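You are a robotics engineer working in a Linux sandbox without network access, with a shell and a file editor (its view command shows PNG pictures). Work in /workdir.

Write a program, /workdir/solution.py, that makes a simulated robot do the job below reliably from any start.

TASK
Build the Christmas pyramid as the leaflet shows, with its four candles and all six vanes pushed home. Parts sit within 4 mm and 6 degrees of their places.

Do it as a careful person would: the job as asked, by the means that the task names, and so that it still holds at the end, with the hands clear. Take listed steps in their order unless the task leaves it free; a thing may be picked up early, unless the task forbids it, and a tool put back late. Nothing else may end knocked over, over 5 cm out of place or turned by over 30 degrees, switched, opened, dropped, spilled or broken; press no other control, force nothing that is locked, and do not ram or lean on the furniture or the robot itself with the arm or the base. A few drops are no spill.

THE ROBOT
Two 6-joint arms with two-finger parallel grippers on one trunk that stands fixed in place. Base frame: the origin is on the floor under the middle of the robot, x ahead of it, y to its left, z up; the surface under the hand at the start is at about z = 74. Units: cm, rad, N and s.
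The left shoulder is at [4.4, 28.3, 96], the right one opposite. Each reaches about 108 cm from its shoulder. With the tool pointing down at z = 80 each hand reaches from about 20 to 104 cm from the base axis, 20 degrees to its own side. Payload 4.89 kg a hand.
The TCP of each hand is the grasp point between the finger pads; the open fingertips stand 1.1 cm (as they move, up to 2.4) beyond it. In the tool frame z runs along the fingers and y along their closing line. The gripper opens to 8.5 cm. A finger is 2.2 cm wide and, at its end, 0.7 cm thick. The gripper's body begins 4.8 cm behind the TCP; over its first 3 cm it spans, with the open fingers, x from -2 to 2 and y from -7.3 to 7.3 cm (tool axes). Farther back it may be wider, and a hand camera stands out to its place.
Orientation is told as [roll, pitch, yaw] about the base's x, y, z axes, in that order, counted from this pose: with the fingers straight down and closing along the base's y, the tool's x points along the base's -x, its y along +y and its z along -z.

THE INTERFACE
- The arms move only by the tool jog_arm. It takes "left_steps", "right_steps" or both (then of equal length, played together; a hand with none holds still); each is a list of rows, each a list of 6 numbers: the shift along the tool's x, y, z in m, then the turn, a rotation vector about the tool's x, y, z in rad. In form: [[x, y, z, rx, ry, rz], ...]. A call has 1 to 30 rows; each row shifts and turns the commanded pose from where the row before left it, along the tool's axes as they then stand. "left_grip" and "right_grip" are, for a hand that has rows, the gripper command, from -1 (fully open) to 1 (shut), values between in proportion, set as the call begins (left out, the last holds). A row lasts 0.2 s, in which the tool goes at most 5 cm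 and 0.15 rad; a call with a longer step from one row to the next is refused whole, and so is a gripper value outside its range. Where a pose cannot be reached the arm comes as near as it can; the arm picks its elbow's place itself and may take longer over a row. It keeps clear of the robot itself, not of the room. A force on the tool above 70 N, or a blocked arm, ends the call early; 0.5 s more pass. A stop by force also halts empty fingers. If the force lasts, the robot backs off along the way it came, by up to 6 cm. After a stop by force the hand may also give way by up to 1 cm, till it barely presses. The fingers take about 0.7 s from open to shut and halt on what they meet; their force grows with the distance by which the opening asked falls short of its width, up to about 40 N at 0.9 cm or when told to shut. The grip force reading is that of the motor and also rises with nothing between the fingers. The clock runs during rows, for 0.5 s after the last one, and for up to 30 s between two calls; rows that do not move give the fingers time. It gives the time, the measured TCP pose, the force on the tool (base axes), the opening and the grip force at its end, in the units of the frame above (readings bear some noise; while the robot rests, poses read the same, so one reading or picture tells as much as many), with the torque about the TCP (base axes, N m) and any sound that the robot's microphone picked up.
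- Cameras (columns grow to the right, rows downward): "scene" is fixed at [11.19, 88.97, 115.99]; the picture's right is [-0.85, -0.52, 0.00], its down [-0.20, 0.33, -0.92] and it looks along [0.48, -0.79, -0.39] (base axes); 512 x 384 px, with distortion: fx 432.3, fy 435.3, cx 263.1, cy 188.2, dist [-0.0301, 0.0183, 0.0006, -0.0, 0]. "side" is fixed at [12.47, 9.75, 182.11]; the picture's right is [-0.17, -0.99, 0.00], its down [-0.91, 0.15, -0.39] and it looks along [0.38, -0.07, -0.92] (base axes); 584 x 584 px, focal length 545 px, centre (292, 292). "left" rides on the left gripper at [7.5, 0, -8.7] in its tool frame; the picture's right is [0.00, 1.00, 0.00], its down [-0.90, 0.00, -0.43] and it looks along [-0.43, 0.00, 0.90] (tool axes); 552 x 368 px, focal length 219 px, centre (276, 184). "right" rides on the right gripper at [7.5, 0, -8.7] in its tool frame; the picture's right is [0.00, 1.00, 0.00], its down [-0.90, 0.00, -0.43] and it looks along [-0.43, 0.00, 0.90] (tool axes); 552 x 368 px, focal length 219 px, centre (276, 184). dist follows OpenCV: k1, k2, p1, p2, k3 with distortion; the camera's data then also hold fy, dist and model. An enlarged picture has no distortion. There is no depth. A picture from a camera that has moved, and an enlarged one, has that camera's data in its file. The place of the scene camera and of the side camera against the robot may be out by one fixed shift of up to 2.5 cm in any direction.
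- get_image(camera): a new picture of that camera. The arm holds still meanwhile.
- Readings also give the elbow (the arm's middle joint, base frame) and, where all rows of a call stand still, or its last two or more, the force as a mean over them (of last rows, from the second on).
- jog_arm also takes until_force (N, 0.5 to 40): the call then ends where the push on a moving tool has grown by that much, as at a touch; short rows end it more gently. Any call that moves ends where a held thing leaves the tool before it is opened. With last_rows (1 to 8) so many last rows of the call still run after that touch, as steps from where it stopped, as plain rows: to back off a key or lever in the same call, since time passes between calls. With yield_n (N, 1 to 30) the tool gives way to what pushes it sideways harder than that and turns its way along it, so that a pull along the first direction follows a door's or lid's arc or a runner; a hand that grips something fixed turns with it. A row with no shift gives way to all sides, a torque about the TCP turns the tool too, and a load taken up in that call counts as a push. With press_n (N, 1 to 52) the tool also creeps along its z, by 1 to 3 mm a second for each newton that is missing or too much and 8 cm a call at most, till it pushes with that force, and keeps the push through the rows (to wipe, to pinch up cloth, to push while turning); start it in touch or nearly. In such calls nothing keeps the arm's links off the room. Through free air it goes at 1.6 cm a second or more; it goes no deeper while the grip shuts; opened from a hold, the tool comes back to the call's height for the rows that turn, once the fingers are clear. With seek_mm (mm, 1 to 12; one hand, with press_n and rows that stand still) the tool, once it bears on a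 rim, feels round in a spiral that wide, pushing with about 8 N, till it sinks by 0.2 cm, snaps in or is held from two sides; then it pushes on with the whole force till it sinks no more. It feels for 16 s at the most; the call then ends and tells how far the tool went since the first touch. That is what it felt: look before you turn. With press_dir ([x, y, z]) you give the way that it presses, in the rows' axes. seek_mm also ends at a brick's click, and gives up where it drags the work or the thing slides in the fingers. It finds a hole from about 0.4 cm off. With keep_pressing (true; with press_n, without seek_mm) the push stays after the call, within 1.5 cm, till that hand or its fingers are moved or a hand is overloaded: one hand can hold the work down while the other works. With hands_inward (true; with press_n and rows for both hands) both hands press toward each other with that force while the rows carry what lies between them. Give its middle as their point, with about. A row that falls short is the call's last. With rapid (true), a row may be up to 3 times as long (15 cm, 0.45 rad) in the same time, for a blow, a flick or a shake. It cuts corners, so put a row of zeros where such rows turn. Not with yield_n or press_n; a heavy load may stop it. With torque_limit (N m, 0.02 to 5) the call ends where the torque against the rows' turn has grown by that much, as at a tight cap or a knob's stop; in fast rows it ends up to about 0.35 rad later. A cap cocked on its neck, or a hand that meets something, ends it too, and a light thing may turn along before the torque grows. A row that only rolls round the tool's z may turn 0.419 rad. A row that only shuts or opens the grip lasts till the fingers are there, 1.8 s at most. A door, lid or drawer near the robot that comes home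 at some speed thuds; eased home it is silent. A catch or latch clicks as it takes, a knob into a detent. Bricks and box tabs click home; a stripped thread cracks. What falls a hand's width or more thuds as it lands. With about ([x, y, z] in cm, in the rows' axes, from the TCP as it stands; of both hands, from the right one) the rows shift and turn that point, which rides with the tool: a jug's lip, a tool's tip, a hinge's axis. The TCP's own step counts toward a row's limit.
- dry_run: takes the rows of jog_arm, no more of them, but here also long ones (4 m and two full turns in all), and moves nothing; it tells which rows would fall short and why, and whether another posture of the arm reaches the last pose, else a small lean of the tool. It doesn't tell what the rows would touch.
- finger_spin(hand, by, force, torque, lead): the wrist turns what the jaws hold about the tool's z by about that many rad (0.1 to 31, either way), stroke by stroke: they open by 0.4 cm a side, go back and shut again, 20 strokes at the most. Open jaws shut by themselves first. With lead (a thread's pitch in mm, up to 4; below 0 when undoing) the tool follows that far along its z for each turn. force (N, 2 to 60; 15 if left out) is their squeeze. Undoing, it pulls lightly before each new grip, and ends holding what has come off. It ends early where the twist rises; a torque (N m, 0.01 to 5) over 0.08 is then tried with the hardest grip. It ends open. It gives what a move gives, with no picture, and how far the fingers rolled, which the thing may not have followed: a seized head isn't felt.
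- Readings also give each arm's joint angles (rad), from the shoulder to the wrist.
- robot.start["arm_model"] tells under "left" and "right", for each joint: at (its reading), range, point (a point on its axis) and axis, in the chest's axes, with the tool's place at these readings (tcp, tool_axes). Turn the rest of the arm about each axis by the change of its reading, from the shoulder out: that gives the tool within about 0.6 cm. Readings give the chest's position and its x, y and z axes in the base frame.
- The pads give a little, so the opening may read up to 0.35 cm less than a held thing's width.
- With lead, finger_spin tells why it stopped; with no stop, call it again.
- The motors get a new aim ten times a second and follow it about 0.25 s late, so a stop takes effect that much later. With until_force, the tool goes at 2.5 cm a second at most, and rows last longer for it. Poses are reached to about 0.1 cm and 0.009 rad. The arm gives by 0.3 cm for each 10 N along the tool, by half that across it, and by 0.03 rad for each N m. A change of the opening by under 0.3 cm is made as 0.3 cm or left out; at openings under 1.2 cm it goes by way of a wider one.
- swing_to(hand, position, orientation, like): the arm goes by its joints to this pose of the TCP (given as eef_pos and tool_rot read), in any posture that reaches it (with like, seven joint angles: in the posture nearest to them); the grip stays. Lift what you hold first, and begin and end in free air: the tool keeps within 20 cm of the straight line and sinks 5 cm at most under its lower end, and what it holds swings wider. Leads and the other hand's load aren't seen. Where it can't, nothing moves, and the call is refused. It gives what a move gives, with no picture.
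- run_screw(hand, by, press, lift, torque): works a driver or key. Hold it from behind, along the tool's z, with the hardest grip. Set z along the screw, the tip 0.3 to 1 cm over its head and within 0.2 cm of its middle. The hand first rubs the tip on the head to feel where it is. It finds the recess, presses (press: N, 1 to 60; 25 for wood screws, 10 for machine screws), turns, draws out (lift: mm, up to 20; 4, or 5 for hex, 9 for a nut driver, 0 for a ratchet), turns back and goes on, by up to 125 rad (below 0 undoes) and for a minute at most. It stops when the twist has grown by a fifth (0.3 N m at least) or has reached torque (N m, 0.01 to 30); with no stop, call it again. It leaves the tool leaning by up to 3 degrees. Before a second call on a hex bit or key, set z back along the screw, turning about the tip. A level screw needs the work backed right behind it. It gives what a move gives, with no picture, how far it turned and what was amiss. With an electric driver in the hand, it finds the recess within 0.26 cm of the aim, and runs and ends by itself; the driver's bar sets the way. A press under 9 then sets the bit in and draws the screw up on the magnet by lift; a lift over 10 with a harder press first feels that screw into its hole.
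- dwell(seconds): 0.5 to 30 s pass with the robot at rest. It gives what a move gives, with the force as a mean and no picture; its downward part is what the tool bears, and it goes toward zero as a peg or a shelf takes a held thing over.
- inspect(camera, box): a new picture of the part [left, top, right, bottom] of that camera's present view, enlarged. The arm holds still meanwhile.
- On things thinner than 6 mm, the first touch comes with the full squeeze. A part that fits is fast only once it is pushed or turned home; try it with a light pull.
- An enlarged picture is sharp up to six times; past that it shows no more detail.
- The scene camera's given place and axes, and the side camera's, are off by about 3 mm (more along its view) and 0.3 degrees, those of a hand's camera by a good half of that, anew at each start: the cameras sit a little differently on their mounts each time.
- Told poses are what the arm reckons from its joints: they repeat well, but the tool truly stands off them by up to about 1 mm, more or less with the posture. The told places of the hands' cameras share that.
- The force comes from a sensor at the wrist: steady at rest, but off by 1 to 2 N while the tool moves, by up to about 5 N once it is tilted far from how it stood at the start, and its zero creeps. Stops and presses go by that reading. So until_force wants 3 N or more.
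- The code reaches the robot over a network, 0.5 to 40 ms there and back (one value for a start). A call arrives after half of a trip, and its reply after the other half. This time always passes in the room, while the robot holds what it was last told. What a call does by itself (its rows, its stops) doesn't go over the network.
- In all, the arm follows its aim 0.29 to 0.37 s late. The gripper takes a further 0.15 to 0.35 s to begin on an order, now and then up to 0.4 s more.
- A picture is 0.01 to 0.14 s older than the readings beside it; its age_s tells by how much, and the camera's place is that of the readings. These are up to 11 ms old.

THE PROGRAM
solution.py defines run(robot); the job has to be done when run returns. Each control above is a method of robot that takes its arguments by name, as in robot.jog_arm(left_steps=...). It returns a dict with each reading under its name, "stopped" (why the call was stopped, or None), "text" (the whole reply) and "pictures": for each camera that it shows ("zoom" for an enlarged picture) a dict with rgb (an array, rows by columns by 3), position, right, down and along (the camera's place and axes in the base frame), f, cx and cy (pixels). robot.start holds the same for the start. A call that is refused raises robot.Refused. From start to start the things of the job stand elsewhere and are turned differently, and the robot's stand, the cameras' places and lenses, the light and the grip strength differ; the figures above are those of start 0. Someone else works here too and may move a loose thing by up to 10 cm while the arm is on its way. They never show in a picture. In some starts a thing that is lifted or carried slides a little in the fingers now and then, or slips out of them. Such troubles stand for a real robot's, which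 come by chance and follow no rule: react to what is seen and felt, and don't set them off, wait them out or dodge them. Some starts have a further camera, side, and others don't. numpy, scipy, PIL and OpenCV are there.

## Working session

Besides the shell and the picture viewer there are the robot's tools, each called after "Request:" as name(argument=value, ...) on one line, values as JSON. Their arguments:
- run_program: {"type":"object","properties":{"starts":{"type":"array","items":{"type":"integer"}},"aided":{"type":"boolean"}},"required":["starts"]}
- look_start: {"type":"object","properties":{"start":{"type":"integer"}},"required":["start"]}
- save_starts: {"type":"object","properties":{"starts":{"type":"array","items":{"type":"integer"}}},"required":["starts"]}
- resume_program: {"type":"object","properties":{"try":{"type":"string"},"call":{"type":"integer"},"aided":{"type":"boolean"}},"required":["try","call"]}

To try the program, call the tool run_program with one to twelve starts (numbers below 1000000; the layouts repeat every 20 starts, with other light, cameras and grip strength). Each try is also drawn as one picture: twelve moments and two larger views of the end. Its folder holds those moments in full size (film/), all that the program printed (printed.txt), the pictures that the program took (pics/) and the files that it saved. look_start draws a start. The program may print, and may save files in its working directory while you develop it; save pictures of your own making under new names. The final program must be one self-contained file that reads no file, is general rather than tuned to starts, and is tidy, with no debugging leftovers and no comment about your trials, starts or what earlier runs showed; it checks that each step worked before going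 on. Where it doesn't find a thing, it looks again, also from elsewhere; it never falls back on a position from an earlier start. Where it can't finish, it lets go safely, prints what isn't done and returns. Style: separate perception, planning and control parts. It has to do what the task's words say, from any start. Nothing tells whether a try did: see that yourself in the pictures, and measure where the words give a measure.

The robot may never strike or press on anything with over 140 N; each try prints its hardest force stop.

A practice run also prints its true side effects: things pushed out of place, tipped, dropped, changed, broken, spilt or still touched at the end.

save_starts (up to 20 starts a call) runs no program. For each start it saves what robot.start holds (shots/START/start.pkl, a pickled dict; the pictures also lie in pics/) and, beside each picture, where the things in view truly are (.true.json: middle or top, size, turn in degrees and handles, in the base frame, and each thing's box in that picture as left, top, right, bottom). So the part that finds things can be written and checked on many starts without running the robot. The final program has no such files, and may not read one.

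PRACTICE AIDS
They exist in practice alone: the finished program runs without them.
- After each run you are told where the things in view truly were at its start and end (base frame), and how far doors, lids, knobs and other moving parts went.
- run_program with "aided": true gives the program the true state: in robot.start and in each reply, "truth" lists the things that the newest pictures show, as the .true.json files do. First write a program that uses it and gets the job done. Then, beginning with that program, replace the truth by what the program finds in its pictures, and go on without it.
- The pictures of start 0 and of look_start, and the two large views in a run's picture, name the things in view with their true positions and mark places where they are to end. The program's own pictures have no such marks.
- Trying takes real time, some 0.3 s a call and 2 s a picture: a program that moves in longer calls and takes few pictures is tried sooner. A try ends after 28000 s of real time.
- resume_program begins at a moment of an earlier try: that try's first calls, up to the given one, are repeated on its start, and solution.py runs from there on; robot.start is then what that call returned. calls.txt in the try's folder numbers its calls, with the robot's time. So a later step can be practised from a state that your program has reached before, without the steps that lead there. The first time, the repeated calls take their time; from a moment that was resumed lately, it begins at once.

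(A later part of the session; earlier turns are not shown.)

```bash
cd /workdir && cat src/f_plan.py
```

```text
# ======================================================================================
# Planning
# ======================================================================================

DOWNWARD = np.diag([-1.0, 1.0, -1.0])     # the tool's axes when its angles read zero
TIGHTEST_ELBOW = 2.77                     # beyond this the arm meets itself


class Arm:
    """Inverse kinematics of one arm, elbow up; a right arm is worked out as its mirror image."""

    def __init__(self, model, chest):
        self.mirror = np.array([1, np.sign(model["point"][0][1]), 1])
        points = (np.array(model["point"]) + chest) * self.mirror
        across = unit(np.array(model["axis"][1]) * self.mirror) * self.mirror[1]
        self.foot = points[0]
        self.sideways = (points - self.foot) @ across
        flat = points - np.outer(self.sideways, across)
        self.upper, self.fore = np.linalg.norm(flat[3] - flat[1]), np.linalg.norm(flat[4] - flat[3])
        tcp, along = (np.array(model["tcp"]) + chest) * self.mirror, np.array(model["tool_axes"][2]) * self.mirror
        self.hand = (tcp - points[5]) @ along
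        self.wrist = np.linalg.norm(tcp - self.hand * along - points[5])
        self.limits = np.delete(np.array(model["range"]), 2, axis=0)
        self.limits[2, 1] = min(self.limits[2, 1], TIGHTEST_ELBOW)

    def _wrist(self, place, z):
        """In the mirrored room: the wrist's centre, the arm's plane and the wrist's middle axis."""
        centre = (place - self.hand * z) * self.mirror
        away = centre - self.foot
        swing = heading(away) - np.arcsin(np.clip(self.sideways[5] / np.hypot(*away[:2]), -1, 1))
        across = level(swing + np.pi / 2)
        return centre, swing, across, np.cross(z * self.mirror, across)

    def roll(self, T):
        """The last joint's angle."""
        axis, x = self._wrist(T[:3, 3], T[:3, 2])[3], T[:3, 0] * self.mirror
        return np.arctan2(np.cross(axis, x) @ (T[:3, 2] * self.mirror), -axis @ x)

    def rolled(self, T, angle):
        """The pose turned about its z axis till the last joint has that angle."""
        return T @ spin(Z, (self.roll(T) - angle) * self.mirror[1])

    def solve(self, T):
        """How far the joints keep from their limits, and balls (x, y, z, r) that hold the arm; None if out of reach."""
        centre, swing, across, axis = self._wrist(T[:3, 3], T[:3, 2])
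        if np.hypot(*(centre - self.foot)[:2]) < abs(self.sideways[5]) + 3 or np.linalg.norm(axis) < 0.4:
            return None
        out, knuckle = level(swing), centre - self.wrist * unit(axis)
        ahead, up = (knuckle - self.foot) @ out, knuckle[2] - self.foot[2]
        cosine = (ahead ** 2 + up ** 2 - self.upper ** 2 - self.fore ** 2) / (2 * self.upper * self.fore)
        if abs(cosine) > 0.985:
            return None
        elbow = np.arccos(cosine)
        lean = np.arctan2(ahead, up) - np.arctan2(self.fore * np.sin(elbow), self.upper + self.fore * cosine)
        bend = lean + elbow + wrap(np.pi / 2 - np.arctan2(axis @ out, axis[2]))
        joints = np.array([-swing, lean, elbow, bend, np.pi / 2, self.roll(T)])
        margin = np.minimum(joints - self.limits[:, 0], self.limits[:, 1] - joints).min()
        if margin < 0.04:
            return None
        top = self.foot + self.upper * (np.sin(lean) * out + np.cos(lean) * Z)
        corners = np.array([self.foot + self.sideways[1] * across, top + self.sideways[1] * across,
                            top + self.sideways[4] * across, knuckle + (self.sideways[4] - self.sideways[5]) * across,
                            knuckle, centre])
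        balls = [(*(a + share * (b - a)), radius)
                 for a, b, radius, count in zip(corners, corners[1:], (6.0, 6.5, 5.0, 5.5, 5.5), (7, 2, 8, 2, 2))
                 for share in np.arange(1, count + 1) / count]
        return margin, np.array([(*corners[0], 7.0), *balls]) * (*self.mirror, 1)


TRUNK = np.array([(0, y, 96, 9.0) for y in range(-36, 37, 6)] + [(0, 0, z, 9.0) for z in (66, 74, 82, 90)])
ROOMY = 4.0     # clearances are not told apart beyond this


class Space:
    """The room as one hand, with what it holds, has to keep clear of it."""

    def __init__(self, room, hand, ignore=(), other_pose=None, berth=1.5):
        self.hand, self.other, self.berth = hand, room.other(hand), berth
        self.other_pose = self.other.pose if other_pose is None else other_pose
        riding = [thing for thing in room.things if hand.link in thing.chain()]
        standing = [thing for thing in room.things if thing not in riding and thing not in ignore]
        body = gripper_kind(self.other.opening).shape
        grown = [carry(self.other_pose, body.points + gap * body.normals) for gap in (0, berth)]
        self.points = np.vstack(grown + [thing.points for thing in standing])
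        self.points = self.points[self.points[:, 2] > TABLE_TOP + 0.3]
        self.tree = cKDTree(self.points)
        self.balls = np.vstack([TRUNK, *(self.other.arm.solve(self.other_pose) or ())[1:]])
        self.load = np.vstack([np.zeros((0, 3))] + [carry(inverse(hand.pose), thing.points) for thing in riding])
        self.load = self.load[thinned(self.load, 0.7)]

    def gripper_clearance(self, T, width):
        """The pads' corners are rounded, so they count as a little farther from the table."""
        boxes = gripper_boxes(width)
        lowest = np.min(np.min(boxes * (T[2, 0], -abs(T[2, 1]), T[2, 2]), axis=1).sum(axis=1)) + 0.15
        near = self.points[self.tree.query_ball_point(carry(T, (2, 0, -9)), 18)]
        return min(gap_to_hand(near, T, width).min(initial=ROOMY), T[2, 3] + lowest - TABLE_TOP)

    def arm_clearance(self, T):
        """Negative where the pose is out of reach."""
        solved = self.hand.arm.solve(T)
        if solved is None:
            return -ROOMY
        moving, bodies = solved[1][4:], np.vstack([self.balls, solved[1][:9]])
        gaps = [self.tree.query(moving[:, :3], distance_upper_bound=12)[0] - moving[:, 3],
                moving[:, 2] - moving[:, 3] - TABLE_TOP,
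                cdist(moving[:, :3], self.balls[:, :3]) - moving[:, 3:] - self.balls[:, 3],
                gap_to_hand(bodies[:, :3], T, OPEN) - bodies[:, 3]]
        return min(gap.min() for gap in gaps)

    def load_clearance(self, T):
        points = carry(T, self.load)
        gaps = [self.tree.query(points, distance_upper_bound=ROOMY + 0.5)[0] - 0.5, points[:, 2] - TABLE_TOP,
                gap_to_hand(points, self.other_pose, self.other.opening) - self.berth,
                cdist(points, self.balls[:, :3]) - self.balls[:, 3] - 1.5]
        return min(gap.min(initial=ROOMY) for gap in gaps)

    def clearance(self, T, width, laden=True):
        """The least gap round the hand; the arm counts as 1.5 cm bigger."""
        arm = self.arm_clearance(T) - 1.5
        if arm < 0:
            return arm
        return min(arm, self.gripper_clearance(T, width), self.load_clearance(T) if laden else ROOMY)


def box_distances(points, boxes):
    """The distance of each point of the tool frame from each of the hand's boxes, negative inside."""
    points = np.column_stack([points[:, 0], np.abs(points[:, 1]), points[:, 2]])[:, None]
    beyond = np.maximum(boxes[:, 0] - points, points - boxes[:, 1])
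    return np.linalg.norm(np.maximum(beyond, 0), axis=2) + np.minimum(beyond.max(axis=2), 0)


def gap_to_hand(points, T, width):
    return box_distances(carry(inverse(T), points), gripper_boxes(width)).min(axis=1)


def stretch(arm, A, B, step):
    """Poses from A to B, easing in and out, with the last joint turning evenly between its limits."""
    start, end = arm.roll(A), arm.roll(B)
    tilt = turn_vector(shortest_turn(A[:3, 2], B[:3, 2]))
    direct = apart(A, B)[1] < 0.5 and abs(end - start) < 2.5

    def at(share):
        if direct:
            return between(A, B, share)
        T = pose(A[:3, 3] + share * (B[:3, 3] - A[:3, 3]), turn(share * tilt) @ A[:3, :3])
        return arm.rolled(T, start + share * (end - start))

    fine = np.linspace(0, 1, 2 if direct else 13)
    gaps = np.array([apart(a, b) for a, b in itertools.pairwise(map(at, fine))])
    effort = np.r_[0, np.cumsum(np.maximum(gaps[:, 0] / step, gaps[:, 1] / min(0.125, 0.035 * step)) + 1e-6)]
    count = int(np.ceil(effort[-1] + (1 if effort[-1] > 1 else 0)))
    pace = np.minimum(1, np.minimum(np.arange(1, count + 1), np.arange(count, 0, -1)) / 2)
    return [at(share) for share in np.interp(np.cumsum(pace) / pace.sum() * effort[-1], effort, fine)]


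def waypoints(hand, end):
    """Poses by which a hand may leave a pose, or come to it."""
    outward = unit((hand.home[:3, 3] - end[:3, 3]) * (1, 1, 0))
    backed = [end, end @ pose((0, 0, -9)), shifted(end, 9 * outward), shifted(end, 12 * hand.arm.mirror[1] * Y)]
    found = backed[1:] + [shifted(T, rise * Z) for T in backed for rise in (8, 18)]
    found += [shifted(end, rise * Z) for rise in (4, 13, 26, 36)]
    upright = pose(end[:3, 3] * (1, 1, 0) + hand.home[2, 3] * Z, DOWNWARD)
    return found + [hand.arm.rolled(T, hand.arm.roll(end)) for T in (upright, hand.home)]


def route(space, goal, width, step):
    """A free path of the hand to a pose; None if there is none.

    The path has to gain room as it gets away from its ends. It is the shortest one through
    the ends' waypoints, whose legs are only checked once they are wanted.
    """
    hand = space.hand
    ends = [(T[:3, 3], space.clearance(T, width)) for T in (hand.pose, goal)]
    if ends[1][1] < 0:
        return None

    def roomy(T, margin):
        needs = [margin]
        for place, gap in ends:
            away = np.linalg.norm(T[:3, 3] - place)
            needs.append(min(0.6 * max(gap, 0.1), gap - 0.2 + 0.2 * away) + 0.04 * margin * max(0, away - 4))
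        return space.clearance(T, width) >= min(needs)

    for margin in (2.4, 1.0):
        nodes = [hand.pose, goal] + [T for end in (hand.pose, goal) for T in waypoints(hand, end) if roomy(T, margin)]
        places, rolls = np.array([T[:3, 3] for T in nodes]), np.array([hand.arm.roll(T) for T in nodes])
        costs = np.hypot(np.linalg.norm(places[:, None] - places, axis=2), 20 * (rolls[:, None] - rolls)) + 6
        free = set()
        while len(free) < 60:
            before = dijkstra(costs, indices=0, return_predecessors=True)[1]
            chain = [1]
            while before[chain[0]] >= 0:
                chain.insert(0, before[chain[0]])
            if len(chain) == 1:
                break
            for i, j in itertools.pairwise(chain):
                if (i, j) not in free:
                    poses = stretch(hand.arm, nodes[i], nodes[j], 1.8)
                    if not all(roomy(T, margin) for first in (4, 0, 2, 6, 1, 3, 5, 7) for T in poses[first::8]):
                        costs[i, j] = costs[j, i] = np.inf
                        break
                    free.add((i, j))
            else:
                return [T for i, j in itertools.pairwise(chain) for T in stretch(hand.arm, nodes[i], nodes[j], step)]
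    return None


def way_clear(space):
    """A path out of a tight spot, step by step to where the hand has most room."""
    def room_at(T):
        return space.clearance(T, space.hand.opening) + 0.05 * T[2, 3]

    path, steps = [space.hand.pose], 1.2 * np.array(list(itertools.product((0, 1, -1), repeat=3)))
    for _ in range(10):
        path.append(max((shifted(path[-1], step) for step in steps), key=room_at))
    return path


OUTLOOKS = [(26, 65), (26, 48), (26, 32), (32, 48), (32, 32), (32, 18), (39, 35)]    # distance, degrees of elevation


def vantage(room, hand, spots, avoid=()):
    """Poses of the hand, best first, from which its camera sees the spots from a new side."""
    space, other = Space(room, hand), room.other(hand)
    target = spots.mean(axis=0)
    blockers = room.things + [Thing(gripper_kind(other.opening), other.pose)]
    poses = [hand.pose]
    for (distance, elevation), azimuth in itertools.product(OUTLOOKS, np.arange(0, 2 * np.pi, deg(20))):
        along = np.cos(deg(elevation)) * level(azimuth) - np.sin(deg(elevation)) * Z
        camera = frame_from(target - distance * along, along, np.cross(along, level(azimuth + np.pi / 2)))
        poses.append(camera @ inverse(hand.mount.offset))
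    ranked = []
    for T in poses:
        camera = T @ hand.mount.offset
        eye, local = camera[:3, 3], carry(inverse(camera), target)
        if angle_between(local, Z) > deg(14) or local[2] > 40 or space.clearance(T, OPEN) < 2.0:
            continue
        hidden = np.any([thing.hides(eye, spots) for thing in blockers], axis=0)
        fresh = min([np.linalg.norm(np.cross(unit(target - eye), unit(target - seen))) for seen in avoid], default=1)
        travel = apart(hand.pose, T)[0] / 200 + abs(hand.arm.roll(T) - hand.arm.roll(hand.pose)) / 25
        cost = hidden.mean() + 1.5 * max(0, 0.85 - fresh) + max(local[2], 26) / 60
        ranked.append((cost + travel + 0.1 * (T is not poses[0]), T))
    return [T for _, T in sorted(ranked, key=lambda item: item[0])]


class Grasp:
    """A way to hold a part: the tool's pose in the part's frame, and how far the fingers open for it."""

    def __init__(self, kind, tool, width, cost=0.0, spare=1.8, family=None):
        self.tool, self.width, self.cost = tool, width, cost
        self.family = family    # shared by grasps that hardly differ
        self.opening = width + spare
        self.points = carry(inverse(tool), kind.shape.points)
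        within = self.points[(np.abs(self.points[:, 0]) < 2) & (np.abs(self.points[:, 1]) < 3)]
        self.standoff = fingertip(self.opening) - within[:, 2].min(initial=2.0) + 1.5

    def fits(self):
        """Whether the part keeps clear of the hand but for the pads."""
        gaps = box_distances(self.points, gripper_boxes(self.width)).min(axis=0)
        return gaps[:4].min() > -0.06 and gaps[4:].min() > 0.3


def holds(leans, depths=(0.6, 1.5, 2.0, 2.4)):
    """Pairs of how far the tool leans, either way, and how far its TCP stays back."""
    return list(itertools.product(sorted({*leans, *(-lean for lean in leans)}), depths))


def rod_holds(width, leans):
    """The holds in which the pads reach past the axis of a lying rod, yet stay off the table."""
    return [hold for lean in leans
            for hold in holds([lean], [fingertip(width) - (0.4 * width - 1.1 * np.cos(deg(lean))) / np.sin(deg(lean))])]


@functools.lru_cache(maxsize=None)
def grasps(kind, direct=True):
    """The ways to hold a kind of part, best first, its symmetry aside."""
    usual, steep = holds((0, 15, 30, 45, 60)), (45, 60, 75, 90)
    spots = {   # where on the part, how wide it is there, and the holds
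        TURNTABLE: [(pose(14.6 * Z), 0.6, usual), (pose(9.2 * Z), 1.56, holds((60, 75), [1.5]))],
        PILLAR: [(pose(8.6 * Z), 2.06, usual)] + [(pose(z * Z), 2.06, rod_holds(2.06, steep)) for z in (7.8, 5.2)],
        CANDLE: [(pose(5.5 * Z), 1.37, usual)] + [(pose(z * Z), 1.37, rod_holds(1.37, steep)) for z in (4.6, 2.2)],
        BEAM: [(pose((x, 0, z)), 2.8, holds(leans, (2.1, 2.4))) for x in (0, 3, -3)
               for z, leans in ((0, (0, 15)), (0.2, [30]), (0.4, [45]))],
        HUB: [(pose(4.3 * Z), 1.49, holds((0, 15, 30, 45, 60), (1.6, 2.0, 2.4)))],
        VANE: [(pose(1.35 * X) @ spin(Z, side), 1.2, holds(leans, (2.0, 2.4, 2.55)))
               for leans in ([0], (15, 30)) for side in (np.pi, 0)]}[kind]
    if kind is VANE and not direct:     # square to the blade, over the corners of the neck
        spots = spots + [(pose(1.35 * X) @ spin(X, VANE_PITCH) @ spin(Z, side), 1.5, holds((0, 15), [1.9]))
                         for side in (np.pi, 0)]
    found = []
    for rank, (spot, width, some) in enumerate(spots):
        for (lean, depth), spare in itertools.product(some, (1.8, 0.9)):
            tool = spot @ pose(R=DOWNWARD) @ spin(Y, deg(lean)) @ pose((0, 0, -depth))
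            cost = (0.6 if kind is VANE else 0.3) * rank + deg(abs(lean)) + 0.1 * depth + 1.5 * (1.8 - spare)
            found.append(Grasp(kind, tool, width, cost, spare, (kind, rank, lean)))
    return sorted((grasp for grasp in found if grasp.fits()), key=lambda grasp: grasp.cost)


def likenesses(kind):
    """The moves that leave a part alike to the fingers and to its seat."""
    return turns(Z, 24) if kind.round or kind is HUB else kind.twins


def facing(part, y):
    """The part's pose; if any turn about its axis will do, the one with its y axis nearest to y."""
    return frame_from(part.pose[:3, 3], part.pose[:3, 2], y) if part.kind.round or part.kind is HUB else part.pose


def best_pose(space, frames, grasp, width, approach):
    """Of the part's frames, the one at which the hand has most room and ease, after its cost."""
    hand, best = space.hand, (np.inf, None)
    for frame in frames:
        T = frame @ grasp.tool
        lean = angle_between(T[:3, 2], -Z)
        solved = lean < deg(66) and hand.arm.solve(T)
        if not solved:
            continue
        cost = lean ** 2 + 0.05 * abs(hand.arm.roll(T)) + 2 * max(0, 0.3 - solved[0])
        if cost >= best[0]:
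            continue
        gap = space.clearance(T, width, laden=False)
        for way, share in itertools.product((-grasp.standoff * T[:3, 2], approach), (0.5, 1)):
            if gap > 0.06:
                gap = min(gap, space.clearance(shifted(T, share * way), width, laden=False))
        cost += 0.5 * max(0, 1 - gap / 1.5) + max(0, 1 - gap / 0.3)
        if gap > 0.06 and cost < best[0]:
            best = (cost, frame)
    return best


HOVER = 1.3     # the gap between a part and its seat while they are measured


def best_end(space, seat, grasp):
    """The best of the ways round in which a held part can sit in its seat, after its cost."""
    frames = [seat.pose @ twin for twin in likenesses(seat.kind)]
    return best_pose(space, frames, grasp, grasp.width + 1.2, (seat.depth + HOVER) * seat.outward)


def way_out(part, seat):
    """The move that frees a part from a hole that it may stand in."""
    axis = part.pose[:3, :3] @ seat.way
    axis *= np.sign(axis[2])
    racked = axis[2] > np.sin(deg(8)) and part.pose[2, 3] > TABLE_TOP + 2 if part.kind is VANE else axis[2] > 0.98
    return (axis if racked else Z) * max(3.3, seat.depth + 0.8)


def choose(room, parts, seat, park=0, direct=True):
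    """The hand, part, grasp and part's frame by which the seat is filled most easily, with the other hand parked.

    Parts near the seat go first, before the pyramid grows over them, and grasps that have
    failed go last. Unless the grasp has to be direct, it only needs to get the part off the table.
    """
    best, ends = (np.inf,), {}
    pairs = [(np.linalg.norm(part.middle - hand.home[:3, 3]) / 40 + apart(part.pose, seat.pose)[0] / 20, hand, part)
             for hand in room.hands for part in parts]
    for distance, hand, part in sorted(pairs, key=lambda pair: pair[0]):
        space, lift = Space(room, hand, [part], room.other(hand).parks[park]), way_out(part, seat)
        distance += 2.0 * (space.tree.query(part.points + lift)[0].min() < 0.7)
        frames = [facing(part, np.cross(Z, part.pose[:3, 2] + 1e-3 * X)) @ twin for twin in likenesses(part.kind)]
        for grasp in grasps(part.kind, direct):
            cost = distance + grasp.cost * (1 if direct else 0.2)
            if cost >= best[0]:
                break
            ease, frame = best_pose(space, frames, grasp, grasp.opening, lift)
            cost += ease + 0.25 * room.attempts[hand, grasp.family] ** 2
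            if direct and cost < best[0]:
                if (hand, grasp) not in ends:
                    ends[hand, grasp] = best_end(space, seat, grasp)[0]
                cost += ends[hand, grasp]
            if cost < best[0]:
                best = (cost, hand, part, grasp, frame)
    return best[1:]


def resting_poses(room, hand):
    """Poses of a hand at which what it holds rests on a free spot of the table, as upright as can be."""
    part, space = room.held(hand), Space(room, hand, other_pose=room.other(hand).home)
    spots = np.array(list(itertools.product(range(26, 92, 4), range(-48, 64, 4), [TABLE_TOP])))
    spots = spots[[room.table.is_on_table(spot[None], part.kind.radius + 4) for spot in spots]]
    room_at = np.minimum(space.tree.query(spots)[0] - part.kind.radius, 7)
    spots = spots[np.argsort(np.linalg.norm(spots - hand.pose[:3, 3], axis=1) / 15 - room_at)[:12]]
    for rest in part.kind.rests:
        up = max(((part.pose @ twin)[:3, :3] @ rest for twin in likenesses(part.kind)), key=lambda v: v[2])
        for spot, twin in itertools.product(spots, turns(Z, 8)):
            T = twin @ pose(R=shortest_turn(up, Z) @ hand.pose[:3, :3])
            points = carry(T @ part.offset, part.kind.shape.points)
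            T = shifted(T, spot - (*points[:, :2].mean(axis=0), points[:, 2].min()))
            if (angle_between(T[:3, 2], -Z) < deg(62) and space.clearance(shifted(T, 3 * Z), hand.opening) > 1.5
                    and space.clearance(shifted(T, 0.3 * Z), part.grasp.width + 1.2, laden=False) > 0.1):
                yield T


def best_drag(room, part):
    """The hand, its pose with the shut fingertips on a lying part, and the level move that gives the part most room."""
    points, best = part.points, (0.0,)
    near = points[np.linalg.norm((points - part.middle)[:, :2], axis=1) < 0.8]
    top = (*part.middle[:2], near[:, 2].max())
    for hand in room.nearest_hands(part):
        space = Space(room, hand, [part], room.other(hand).home)
        for way in 6 * circle(24):
            gaps = [space.tree.query(points + share * way)[0].min() for share in (0, 0.15, 0.3, 0.6, 1)]
            if min(gaps) < gaps[0] - 0.15 or sum(gaps) <= best[0] or not room.table.is_on_table(points + way, 4):
                continue
            for lean, yaw in itertools.product(deg([0, 25, -25]), deg([0, 180, 90, -90, 45, -45, 135, -135])):
                R = turn(Z * (heading(way) + yaw)) @ DOWNWARD @ turn(Y * lean)
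                T = pose(top, R) @ pose((0, 0, -fingertip(0)))
                if all(space.clearance(shifted(T, offset), 0.0) > 0.1 for offset in (0 * Z, way / 2, way, 2 * Z)):
                    best = (sum(gaps), hand, T, way)
                    break
    return best[1:]
```

```bash
cd /workdir && cat src/g_control.py
```

```text
# ======================================================================================
# Control: the arms, the grippers and the cameras
# ======================================================================================

class Trouble(Exception):
    """A step did not work out."""


PARKS = [(42, 33, 113), (66, 48, 115), (44, 56, 120)]     # where the left hand is out of the way


class Hand:
    """An arm with its gripper and its camera, as last read."""

    def __init__(self, side, start):
        self.side, self.link = side, Link(np.eye(4))
        self.arm = Arm(start["arm_model"][side], np.array(start["chest position"]))
        self.parks = [pose(place * self.arm.mirror, DOWNWARD) for place in PARKS]
        self.home = self.parks[0]
        self.read(start)
        self.aim = self.pose    # the commanded pose; the joints follow it in small steps
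        picture = start["pictures"][side]
        camera = frame_from(picture["position"], picture["along"], picture["down"])
        self.mount = Link(inverse(self.pose) @ camera)
        self.lens = View(picture, self.pose, self.mount, [])

    def read(self, reply):
        R = Rotation.from_euler("xyz", reply[f"{self.side}_tool_rot"]).as_matrix() @ DOWNWARD
        self.link.offset = pose(reply[f"{self.side}_eef_pos"], R)
        self.width = reply[f"{self.side}_gripper_width"]
        self.force = np.array(reply[f"{self.side}_ft_force"])

    @property
    def pose(self):
        return self.link.offset

    @property
    def opening(self):
        return round(min(max(self.width, 0.0), OPEN), 1)


EMPTY_STEP, LADEN_STEP = 4.6, 3.2     # cm in a row of 0.2 s
LONGEST_SLIDE = 16.0


class Room:
    """The robot, and what is known of the things before it."""

    def __init__(self, robot):
        self.robot, self.things = robot, []
        self.hands = [Hand(side, robot.start) for side in ("left", "right")]
        self.attempts = collections.Counter()   # by hand and family of grasps, since a part last went home

    def other(self, hand):
        return self.hands[hand is self.hands[0]]

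    def nearest_hands(self, thing):
        return sorted(self.hands, key=lambda hand: np.linalg.norm(hand.home[:3, 3] - thing.middle))

    def held(self, hand):
        return next((thing for thing in self.things if thing.parent is hand.link), None)

    def loads(self):
        return [self.held(hand) for hand in self.hands if self.held(hand)]

    def call(self, control, **arguments):
        """Calls one of the robot's controls and takes in its readings."""
        try:
            reply = getattr(self.robot, control)(**arguments)
        except self.robot.Refused as refusal:
            raise Trouble(f"the robot refused a call ({refusal})") from refusal
        if "left_eef_pos" in reply:
            for hand in self.hands:
                hand.read(reply)
        return reply

    def play(self, paths, widths=None, **options):
        """Runs each hand through its poses; gives the reason if the robot stopped early."""
        length = max(map(len, paths.values()))
        rows = {}
        for hand, path in paths.items():
            poses = [hand.aim, *path]
            steps = [inverse(a) @ b for a, b in itertools.pairwise(poses + poses[-1:] * (length - len(path)))]
            rows[hand] = [np.r_[step[:3, 3] / 100, turn_vector(step[:3, :3])].round(7).tolist() for step in steps]
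        options.update({f"{hand.side}_grip": float(np.clip(1 - 2 * width / OPEN, -1, 1))
                        for hand, width in (widths or {}).items()})
        for first in range(0, length, 30):
            steps = {f"{hand.side}_steps": rows[hand][first:first + 30] for hand in paths}
            stopped = self.call("jog_arm", **steps, **options)["stopped"]
            if stopped:
                break
        for hand, path in paths.items():
            shift, twist = apart(path[-1], hand.pose)
            astray = stopped or twist > 0.04 or shift > 0.3 + 0.04 * np.linalg.norm(hand.force)
            hand.aim = hand.pose if astray else between(path[-1], hand.pose, 0.2)
        return stopped

    def grip(self, hand, width):
        self.play({hand: [hand.aim]}, {hand: width})

    def steady_force(self, hand):
        self.call("dwell", seconds=0.6)
        return hand.force

    def check_hold(self, hand):
        part = self.held(hand)
        if part and hand.width < max(0.3, part.grasp.width - 0.8):
            self.things.remove(part)
            raise Trouble(f"the {part.kind.name} slipped out of the fingers")

    def slide(self, hand, goal, step=1.0, **options):
        """Moves a hand a short way straight to a pose and rests it there; gives the reason if it stopped early."""
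        if apart(hand.pose, goal)[0] > LONGEST_SLIDE:
            raise Trouble(f"the {hand.side} hand is not where it should be")
        stopped = self.play({hand: stretch(hand.arm, hand.aim, goal, step) + [goal] * 3}, **options)
        self.check_hold(hand)
        return stopped

    def press(self, hand, way, force, offset=0 * Z, **options):
        """Pushes along that way with a steady force, while the hand creeps by an offset."""
        path = [hand.aim] * 4 + stretch(hand.arm, hand.aim, shifted(hand.aim, offset), 0.11)
        self.play({hand: path}, press_n=force, press_dir=(way @ hand.pose[:3, :3]).tolist(), **options)
        hand.aim = hand.pose
        self.check_hold(hand)

    def try_travel(self, hand, goal, width=None, **options):
        """Takes a hand to a pose through free air; tells whether it got there."""
        if apart(hand.pose, goal)[0] < 0.2 and apart(hand.pose, goal)[1] < 0.02 and not width:
            return True
        step = 0.5 if options else LADEN_STEP if self.held(hand) else EMPTY_STEP
        path = route(Space(self, hand), goal, max(hand.opening, width or 0), step)
        if path is None:
            return False
        stopped = self.play({hand: path + [goal]}, width and {hand: width}, **options)
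        self.check_hold(hand)
        if not stopped and 0.3 < apart(hand.pose, goal)[0] < 3.0:
            stopped = self.slide(hand, goal)
        if stopped:
            raise Trouble(f"the {hand.side} hand was held up on its way")
        return apart(hand.pose, goal)[0] < 1.0

    def park(self, hand, spot):
        """Moves a hand to a parking spot; tells whether that has changed anything."""
        return apart(hand.pose, spot)[0] > 2 and self.try_travel(hand, spot)

    def travel(self, hand, goals, width=None, **options):
        """Takes a hand to the first of some poses that it can get to, parking the hands to make way if need be."""
        def reaches(goal):
            return self.try_travel(hand, goal, width, **options)

        other = self.other(hand)
        for goal in goals:
            if reaches(goal) or (self.park(other, other.home) and reaches(goal)):
                return goal
        if Space(self, hand).clearance(hand.pose, hand.opening) < 1.0:
            self.play({hand: way_clear(Space(self, hand))})
            for goal in filter(reaches, goals):
                return goal
        for spots in zip(hand.parks, other.parks):
            for mover in (other, hand, other):
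                if self.park(mover, spots[mover is other]):
                    for goal in filter(reaches, goals):
                        return goal
        raise Trouble(f"the {hand.side} hand finds no free way")

    def picture(self, hand, box, past_loads=False):
        """Part of a hand camera's view; where it is to show what lies past the held things, they count as hands."""
        picture = self.call("inspect", camera=hand.side, box=[int(edge) for edge in box])["pictures"]["zoom"]
        hands = [Thing(gripper_kind(each.opening), each.pose) for each in self.hands]
        loads = [Thing(load.kind, load.pose) for load in self.loads() if past_loads]
        return View(picture, hand.pose, hand.mount, hands + loads)

    def look(self, hand, points, margin=1.0, past_loads=False):
        """A picture by a hand's camera, enlarged to those points and a margin round them."""
        lens = hand.lens
        lens.tool.offset = hand.pose
        pixels = np.clip(lens.project(points), 0, lens.size)
        low, high = pixels.min(axis=0), pixels.max(axis=0)
        share = np.clip(np.max((high - low + 2 * margin * lens.scale(points.mean(axis=0))) / lens.size), 1 / 6, 1)
        size = np.ceil(share * lens.size[1] / 2) * np.array([3, 2])
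        corner = np.clip(np.rint((low + high - size) / 2), 0, lens.size - size)
        return self.picture(hand, [*corner, *(corner + size)], past_loads)
```

```bash
cd /workdir && cat src/h_job.py
```

```text
# ======================================================================================
# Control: keeping track of the things
# ======================================================================================

STOCK = [(CANDLE_RACK, 1), (VANE_RACK, 1), (LEAFLET, 1), (TURNTABLE, 1), (VANE, 6), (BEAM, 1),
         (CANDLE, 4), (PILLAR, 2), (HUB, 1)]
LOOKOUTS = [    # rounds of places for the left hand, mirrored for the right one: x, y, z, pitch and yaw
    [(38, 42, 113, 3, 0), (48, 18, 113, -20, 0)],
    [(62, 44, 111, -10, 10), (30, 17, 113, 10, 0)],
    [(32, 50, 111, 0, -35), (64, 17, 112, -10, 15)]]


class Workshop(Room):
    """The room with the pyramid in it, and the ways to find out how things stand."""

    def __init__(self, robot):
        super().__init__(robot)
        self.base = Thing(BASE, np.eye(4))
        self.seats = leaflet(self.base)
        self.table = None   # the evidence of where the table is
        self.clues = []     # close views that have shown a belief to be wrong

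    def loose(self, kind):
        return [thing for thing in self.things if thing.kind is kind and thing.parent is None]

    def standing(self):
        return [thing for thing in self.things if thing not in self.loads()]

    def empty_seats(self):
        return [seat for seat in self.seats if not seat.part]

    def calibrate(self):
        """Finds how each camera sits on its hand, from the finger pads at three openings."""
        views, pads = {hand: [] for hand in self.hands}, {hand: [] for hand in self.hands}
        for width in (1.5, 5.0, OPEN):
            self.play({hand: [hand.aim] for hand in self.hands}, {hand: width for hand in self.hands})
            for hand in self.hands:
                view = self.picture(hand, (156, 180, 396, 340))
                view.hands = []
                views[hand].append(view)
                pads[hand].append(Thing(pads_kind(hand.width), np.eye(4), view.tool))
        for hand in self.hands:
            slack = Slack(hand.mount, 0.17, 0.002)
            scan(views[hand], pads[hand], slack, [], tries=1500)
            fit(views[hand], pads[hand], [slack], [])

    def look_round(self, lookouts):
        views = []
        for (x, y, z, pitch, yaw), hand in itertools.product(lookouts, self.hands):
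            side = hand.arm.mirror[1]
            goal = pose((x, y * side, z), turn(Z * deg(yaw) * side) @ turn(Y * deg(pitch)) @ DOWNWARD)
            if self.try_travel(hand, goal, None if self.held(hand) else OPEN):
                views += [self.picture(hand, (left, 0, left + 369, 246), past_loads=True) for left in (0, 183)]
        return views

    def get_ready(self):
        """Raises the hands over everything, and gets to know the cameras and the table."""
        self.play({hand: stretch(hand.arm, hand.aim, shifted(hand.aim, Z * (hand.home - hand.aim)[2, 3]), EMPTY_STEP)
                   for hand in self.hands})
        views = self.look_round(LOOKOUTS[0])
        self.calibrate()
        for hand in self.hands:
            hand.mount.table_tone = table_tone([view for view in views if view.mount is hand.mount])
        self.take_stock(views)
        if self.base not in self.things:
            raise Trouble("the base is nowhere to be seen")
        self.table = Evidence(views, [])

    def take_stock(self, views):
        """Brings what is known of the things up to date, looking from more places while any is missing or in doubt."""
        views, self.clues = views + self.clues, []
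        for lookouts in [[], *LOOKOUTS[1:]]:
            views += self.look_round(lookouts)
            complete = self.recognise(views)
            doubtful = [thing for thing in self.standing() if is_doubtful(views, thing, self.standing())]
            if doubtful:
                views += [view for thing in doubtful[:4] for view in self.look_closer(thing)]
                complete = self.recognise(views)
            gone = [seat for seat in self.seats if seat.part and is_absent(views, seat.part, self.standing())]
            for seat in gone:
                self.things.remove(seat.part)
                seat.part = None
            if self.recognise(views) if gone else complete:
                return

    def look_closer(self, thing):
        """A view of a thing from close by, if a free hand can get one."""
        spots = thing.points[thinned(thing.points, 0.4 * thing.kind.radius)]
        for hand in self.nearest_hands(thing):
            if not self.held(hand) and any(self.try_travel(hand, T, OPEN) for T in vantage(self, hand, spots)[:4]):
                view = self.look(hand, thing.points, 3.0, past_loads=True)
                self.park(hand, hand.home)
                return [view]
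        return []

    def recognise(self, views):
        """Finds the things in the views, first where they were; tells whether all are accounted for."""
        complete = self.recognise_pyramid(views)
        for kind, count in STOCK:
            known = self.standing()
            moved = [thing for thing in self.loose(kind) if not is_still_there(views, thing, known)]
            self.things = [thing for thing in self.things if thing not in moved]
            wanted = count - sum(thing.kind is kind for thing in self.things)
            found = search(views, kind, wanted, self.standing()) if wanted else []
            self.things += found or (moved if kind.flat else [])
            complete &= len(found) == wanted
            for thing in self.loose(kind):
                keep_above_table(thing)
        return complete

    def recognise_pyramid(self, views):
        """Finds the base and fits the parts on it anew; tells whether the views bear the base out."""
        things = list({self.base, *self.standing()})
        if self.base not in self.things or not is_still_there(views, self.base, things):
            if not find_base(views, self.base, things):
                return False
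            self.things += [self.base] * (self.base not in self.things)
        set_flat(self.base)
        for seat in self.seats:
            seat.reset()
            if seat.part:
                best_fit(views, seat.part, things, [seat_slack(seat)])
                if seat.kind is HUB:
                    turn_rotor(views, seat, things, 180 if any(each.part for each in self.seats[-6:]) else 30)
        return True

    def spots(self, seat, part):
        """A few points on the part and on its seat, round about where the two meet."""
        reach = {TURNTABLE: 9.5, BEAM: 9.0, HUB: 4.5}.get(seat.kind, 3.2)
        end = carry(part.pose, -TANG * X if seat.kind is VANE else np.zeros(3))
        hosts = np.vstack([thing.points for thing in [host.part for host in seat.hosts] or [self.base]])
        near = [points[np.linalg.norm(points - centre, axis=1) < reach]
                for points, centre in ((part.points, end), (hosts, seat.mouth))]
        return np.vstack([points[thinned(points, 0.4 * reach)] for points in near])

    def two_views(self, hand, spots):
        """Pictures of some spots by a hand's own camera and, from another side, by the other hand's."""
        helper, eye = self.other(hand), (hand.pose @ hand.mount.offset)[:3, 3]
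        if not any(self.try_travel(helper, T, None if T is helper.pose else OPEN)
                   for T in vantage(self, helper, spots, [eye])[:8]):
            raise Trouble("the other hand finds no place to look from")
        return [self.look(hand, spots), self.look(helper, spots)]

    def measure(self, hand, seat, part):
        """Measures a part against its seat; tells whether the pictures show the part."""
        views = self.two_views(hand, self.spots(seat, part))
        set_flat(self.base)
        for host in seat.hosts:
            host.reset()
        seat_borne, part_borne = measure_seat(views, seat, self.base, self.things, part)
        if seat_borne < BORNE_OUT:
            raise Trouble(f"the seat of the {seat.kind.name} is not where it was")
        return part_borne > BORNE_OUT


# ======================================================================================
# Control: the job
# ======================================================================================

SETBACKS = 8    # at any one stage of the job
TOUCH = 4.0     # the push that ends a careful move
HEAVY = 2.4     # the load of a rack that hangs on a vane
SIDELONG = [    # where a hand may stand for its first look at a part, from over it, in the tool's frame
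    (0, 7, -5), (0, -7, -5), (-6, 0, -4), (0, 7, 0), (0, -7, 0), (6, 0, -2), (0, 0, -4), (0, 0, 0)]


class Builder(Workshop):
    """Takes up the parts one by one, seats them and checks them."""

    def pick(self, seat):
        """Takes up a part for the seat; gives the hand that holds it."""
        for direct, park in itertools.product((True, False), range(len(PARKS))):
            choice = choose(self, self.loose(seat.kind), seat, park, direct)
            if choice:
                self.take_up(*choice, seat)
                if not direct:
                    self.regrip(choice[0], seat)
                return choice[0]
        for part in self.loose(seat.kind)[:1]:
            self.clear(part)
        raise Trouble(f"there is no {seat.kind.name} that a hand can get at")

    def clear(self, part):
        """Has a closer look at a part that seems hemmed in; if it does lie so, drags it to where there is room."""
        known, views = part.pose, self.look_closer(part)
        if views and (locate(views, part, self.things) < BORNE_OUT or pose_gap(part.kind, known, part.pose) > 1.0):
            return
        drag = part.points[:, 2].max() < TABLE_TOP + 4.5 and best_drag(self, part)
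        if drag:
            hand, touch, way = drag
            self.grip(hand, 0)
            self.travel(hand, [shifted(touch, 2 * Z)])
            if self.slide(hand, shifted(touch, -0.6 * Z), 0.25, until_force=TOUCH):
                self.press(hand, -Z, TOUCH, way)
            self.slide(hand, shifted(hand.pose, 2.5 * Z))

    def regrip(self, hand, seat):
        self.lay_down(hand, seat)
        raise Trouble(f"the {seat.kind.name} needs another grip")

    def find_again(self, views, part, frame):
        """Measures a loose part, which has to be near that frame and to show in the newest view."""
        if (locate(views, part, self.things) < BORNE_OUT or support(views[-1:], part, self.things) < BORNE_OUT
                or pose_gap(part.kind, frame, facing(part, frame[:3, 1])) > 4.0):
            self.clues = views[-1:]
            raise Trouble(f"the {part.kind.name} is not where it was")
        keep_above_table(part)

    def take_up(self, hand, part, grasp, frame, seat):
        """Measures a part from close by, grips it and lifts it free."""
        self.attempts[hand, grasp.family] += 1
        part.place(frame)
        over = frame @ grasp.tool @ pose((0, 0, -grasp.standoff))
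        self.travel(hand, [over @ pose(aside) for aside in SIDELONG], grasp.opening)
        views = [self.look(hand, part.points, 2.5)]
        self.find_again(views, part, frame)
        self.travel(hand, [facing(part, frame[:3, 1]) @ grasp.tool @ pose((0, 0, -grasp.standoff))])
        self.find_again(views + [self.look(hand, part.points, 1.5)], part, frame)
        goal = facing(part, frame[:3, 1]) @ grasp.tool
        over = goal @ pose((0, 0, -grasp.standoff))
        self.slide(hand, over @ pose((0, 0, 0.5)))
        met = self.slide(hand, goal, 0.5, until_force=2 * TOUCH)
        if met and apart(hand.pose, goal)[0] < 0.3:     # the pads have only grazed what the part lies on
            met = self.slide(hand, shifted(hand.pose, 0.15 * Z))
        unloaded = self.steady_force(hand)
        if not met:
            self.grip(hand, 0)
        if met or abs(hand.width - grasp.width + 0.05) > 0.3:
            self.grip(hand, max(hand.width, grasp.opening))
            self.slide(hand, over)
            raise Trouble(f"the fingers missed the {part.kind.name}")
        lift = way_out(part, seat)
        part.parent, part.offset, part.grasp = hand.link, inverse(grasp.tool), grasp
        if unit(lift)[2] < 0.7:
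            self.draw_out(hand, lift, unloaded)
        else:
            self.slide(hand, shifted(hand.aim, lift), 0.6)

    def draw_out(self, hand, way, unloaded):
        """Frees the gripped vane from its slanting slot.

        It droops there, and jams as soon as the light rack lifts. So it is first raised
        in line with the slot, and then slid along the slot's floor under a light push.
        """
        def comes_free(goal):
            self.slide(hand, goal, 0.2)
            return (unloaded - self.steady_force(hand))[2] < HEAVY

        start, pivot = hand.aim, carry(self.held(hand).pose, -TANG / 2 * X)
        across = unit(np.cross(way, Z))
        for rise in deg([1.8, 2.6, 1.0]):
            raised = pose(pivot) @ spin(across, rise) @ pose(-pivot) @ start
            self.slide(hand, raised)
            self.press(hand, np.cross(unit(way), across), 2.8, 0.85 * TANG * unit(way))
            out = shifted(hand.pose, way - 0.85 * TANG * unit(way))
            if comes_free(out) and comes_free(shifted(out, Z)):
                return
            self.slide(hand, start, 0.3, until_force=2 * TOUCH)
        raise Trouble(f"the {self.let_go(hand).kind.name} doesn't come free")

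    def offer(self, hand, seat):
        """Brings the held part before its seat and measures the two; gives the way round that it is to sit."""
        part = self.held(hand)
        twin = self.way_round(hand, seat)
        lift = 5 * Z + 2 * seat.outward
        self.travel(hand, [shifted(T, share * lift) for share in (1, 0.4) for T in self.hovers(hand, seat, twin)])
        view = self.look(hand, np.vstack([part.points, self.base.points]))
        in_hand = best_fit([view], part, self.things, [grip_slack(part, scale) for scale in (1, 3, 7)])
        set_flat(self.base)
        if locate([view], self.base, self.things) < BORNE_OUT:
            raise Trouble("the base is not where it was")
        if in_hand < BARELY_SHOWN:
            raise Trouble(f"the {part.kind.name} doesn't sit well in the fingers")
        twin = self.way_round(hand, seat)
        for _ in range(3):
            self.travel(hand, self.hovers(hand, seat, twin), until_force=2 * TOUCH)
            if not self.measure(hand, seat, part):
                break
            gaps = np.array([apart(T, hand.pose) for T in self.hovers(hand, seat, twin)])
            if np.any(np.all(gaps < (0.8, deg(5)), axis=1)):
                return twin
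        raise Trouble(f"the {part.kind.name} can't be lined up with its seat")

    def way_round(self, hand, seat):
        """Which of its likenesses the held part is to take in the seat, as it now sits in the fingers."""
        part = self.held(hand)
        part.grasp = Grasp(part.kind, inverse(part.offset), part.grasp.width)
        frame = best_end(Space(self, hand, other_pose=self.other(hand).home), seat, part.grasp)[1]
        if frame is None:
            self.regrip(hand, seat)
        return inverse(seat.pose) @ frame

    def tool_at(self, hand, seat, twin, out):
        """The hand's pose with its part that far out of the seat; the beam's hole first follows the shaft."""
        offset = out * seat.outward
        if seat.kind is BEAM:
            top = carry(seat.hosts[0].pose, SHAFT_TOP * Z) - seat.pose[:3, 3]
            offset += np.clip(out - LOWER_PEG - 0.7, 0, 1) * (top - (top @ seat.outward) * seat.outward)
        return shifted(seat.pose @ twin @ inverse(self.held(hand).offset), offset)

    def hovers(self, hand, seat, twin):
        """The hand's poses for measuring its part against the seat."""
        T = self.tool_at(hand, seat, twin, seat.depth + HOVER)
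        across = unit(T[:3, 1] * (1, 1, 0))
        return [shifted(T, side * seat.aside * across) for side in ((1, -1) if seat.aside else (1,))]

    def insert(self, hand, seat, twin, nudge):
        """Feeds the held part into its seat till it bears on the bottom; if it catches, draws it out again."""
        def feed(out, step):
            aside = nudge * np.clip(out - seat.depth + 1.6, 0, 1)
            return self.slide(hand, self.tool_at(hand, seat, twin, out) @ pose(aside), step, until_force=limit)

        def push():
            return (self.steady_force(hand) - unloaded) @ seat.outward

        def stands_out():
            return (self.held(hand).pose - seat.pose)[:3, 3] @ seat.outward

        limit, snag = (TOUCH, 1.2) if seat.kind is VANE else (2 * TOUCH, 3.0)
        stations = [seat.depth - 0.45, seat.depth - 0.9]
        if seat.kind is BEAM:
            stations += [LOWER_PEG + 1.7, LOWER_PEG + 0.5, LOWER_PEG - 0.6]
        if feed(seat.depth + HOVER, 0.5) or feed(seat.depth + 0.4, 0.4):
            raise Trouble(f"something is in the way of the {seat.kind.name}")
        unloaded = self.steady_force(hand)
        if not any(feed(out, 0.2) or push() > snag for out in stations) and not feed(0.45, 0.2):
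            for out in np.arange(0.07, -0.8, -0.13):
                self.slide(hand, self.tool_at(hand, seat, twin, out), 0.25)
                if push() > seat.press:
                    break
            return True
        for _ in range(0 if seat.kind is VANE else 2):
            self.press(hand, -seat.outward, 2 * TOUCH, seek_mm=2.5)
            if stands_out() < 0.25:
                return True
        self.slide(hand, shifted(hand.aim, (seat.depth + HOVER - stands_out()) * seat.outward), 0.5)
        return False

    def let_go(self, hand):
        part = self.held(hand)
        part.hang_on(None)
        self.grip(hand, part.grasp.width + 1.2)
        self.slide(hand, hand.pose @ pose((0, 0, -part.grasp.standoff)), 1.0)
        return part

    def lay_down(self, hand, seat=None):
        """Sets what a hand holds on a free spot of the table; if it can, on one from where it can go to its seat."""
        part, poses = self.held(hand), list(itertools.islice(resting_poses(self, hand), 40))
        handy = (T for T in poses if seat and choose(self, [Thing(part.kind, T @ part.offset)], seat))
        over = [shifted(T, 3 * Z) for T in [*itertools.islice(handy, 2), *poses[:6]]]
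        if not self.slide(hand, shifted(self.travel(hand, over), -4.2 * Z), 0.25, until_force=TOUCH):
            self.slide(hand, shifted(hand.aim, 4.2 * Z))
            raise Trouble(f"the {part.kind.name} found nothing to rest on")
        self.slide(hand, shifted(hand.pose, 0.15 * Z))
        self.let_go(hand)

    def confirm(self, hand, seat):
        """Checks that a seated part is home; if not, it counts as a loose one again."""
        part = seat.part
        if self.measure(hand, seat, part) and is_home(seat):
            seat.take(part)
            self.attempts.clear()
            return
        part.hang_on(None)
        seat.part = None
        raise Trouble(f"the {part.kind.name} is not home")

    def fill(self, seat):
        """Gets a part into the seat; each time that it catches, it is measured anew and aimed a little otherwise."""
        hand = next((hand for hand in self.hands if self.held(hand)), None)
        if hand and self.held(hand).kind is not seat.kind:
            self.lay_down(hand)
            raise Trouble(f"the {seat.kind.name} has to go in first")
        hand = hand or self.pick(seat)
        across = -Z if seat.kind is VANE else X     # in the tool's frame
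        for nudge in 0.1 * np.array([0 * Y, 0 * Y, across, -across, Y, -Y]):
            if self.insert(hand, seat, self.offer(hand, seat), nudge):
                seat.take(self.let_go(hand))
                return self.confirm(hand, seat)
        raise Trouble(f"the {seat.kind.name} doesn't go into its seat")

    def build(self):
        """Fills the seats in their order. After a setback, and at the end, it takes stock anew."""
        setbacks = collections.Counter()
        while max(setbacks.values(), default=0) < SETBACKS:
            try:
                if self.table is None:
                    self.get_ready()
                else:
                    self.take_stock(self.look_round(LOOKOUTS[0]))
                if not self.empty_seats():
                    return
                while self.empty_seats():
                    self.fill(self.empty_seats()[0])
            except Trouble as trouble:
                print(f"Setback: {trouble}.")
            setbacks[len(self.empty_seats())] += 1

    def withdraw(self):
        """Puts down what the hands still hold and takes them clear."""
        for hand in self.hands:
            try:
                if self.held(hand):
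                    self.lay_down(hand)
                self.travel(hand, [hand.home, shifted(hand.pose, 12 * Z)])
            except Trouble as trouble:
                print(f"Not done: {trouble}.")


def run(robot):
    builder = Builder(robot)
    builder.build()
    builder.withdraw()
    empty = [seat.kind.name for seat in builder.empty_seats()]
    print(f"Not done: still to go in: {', '.join(empty)}." if empty else "The pyramid is built.")
```

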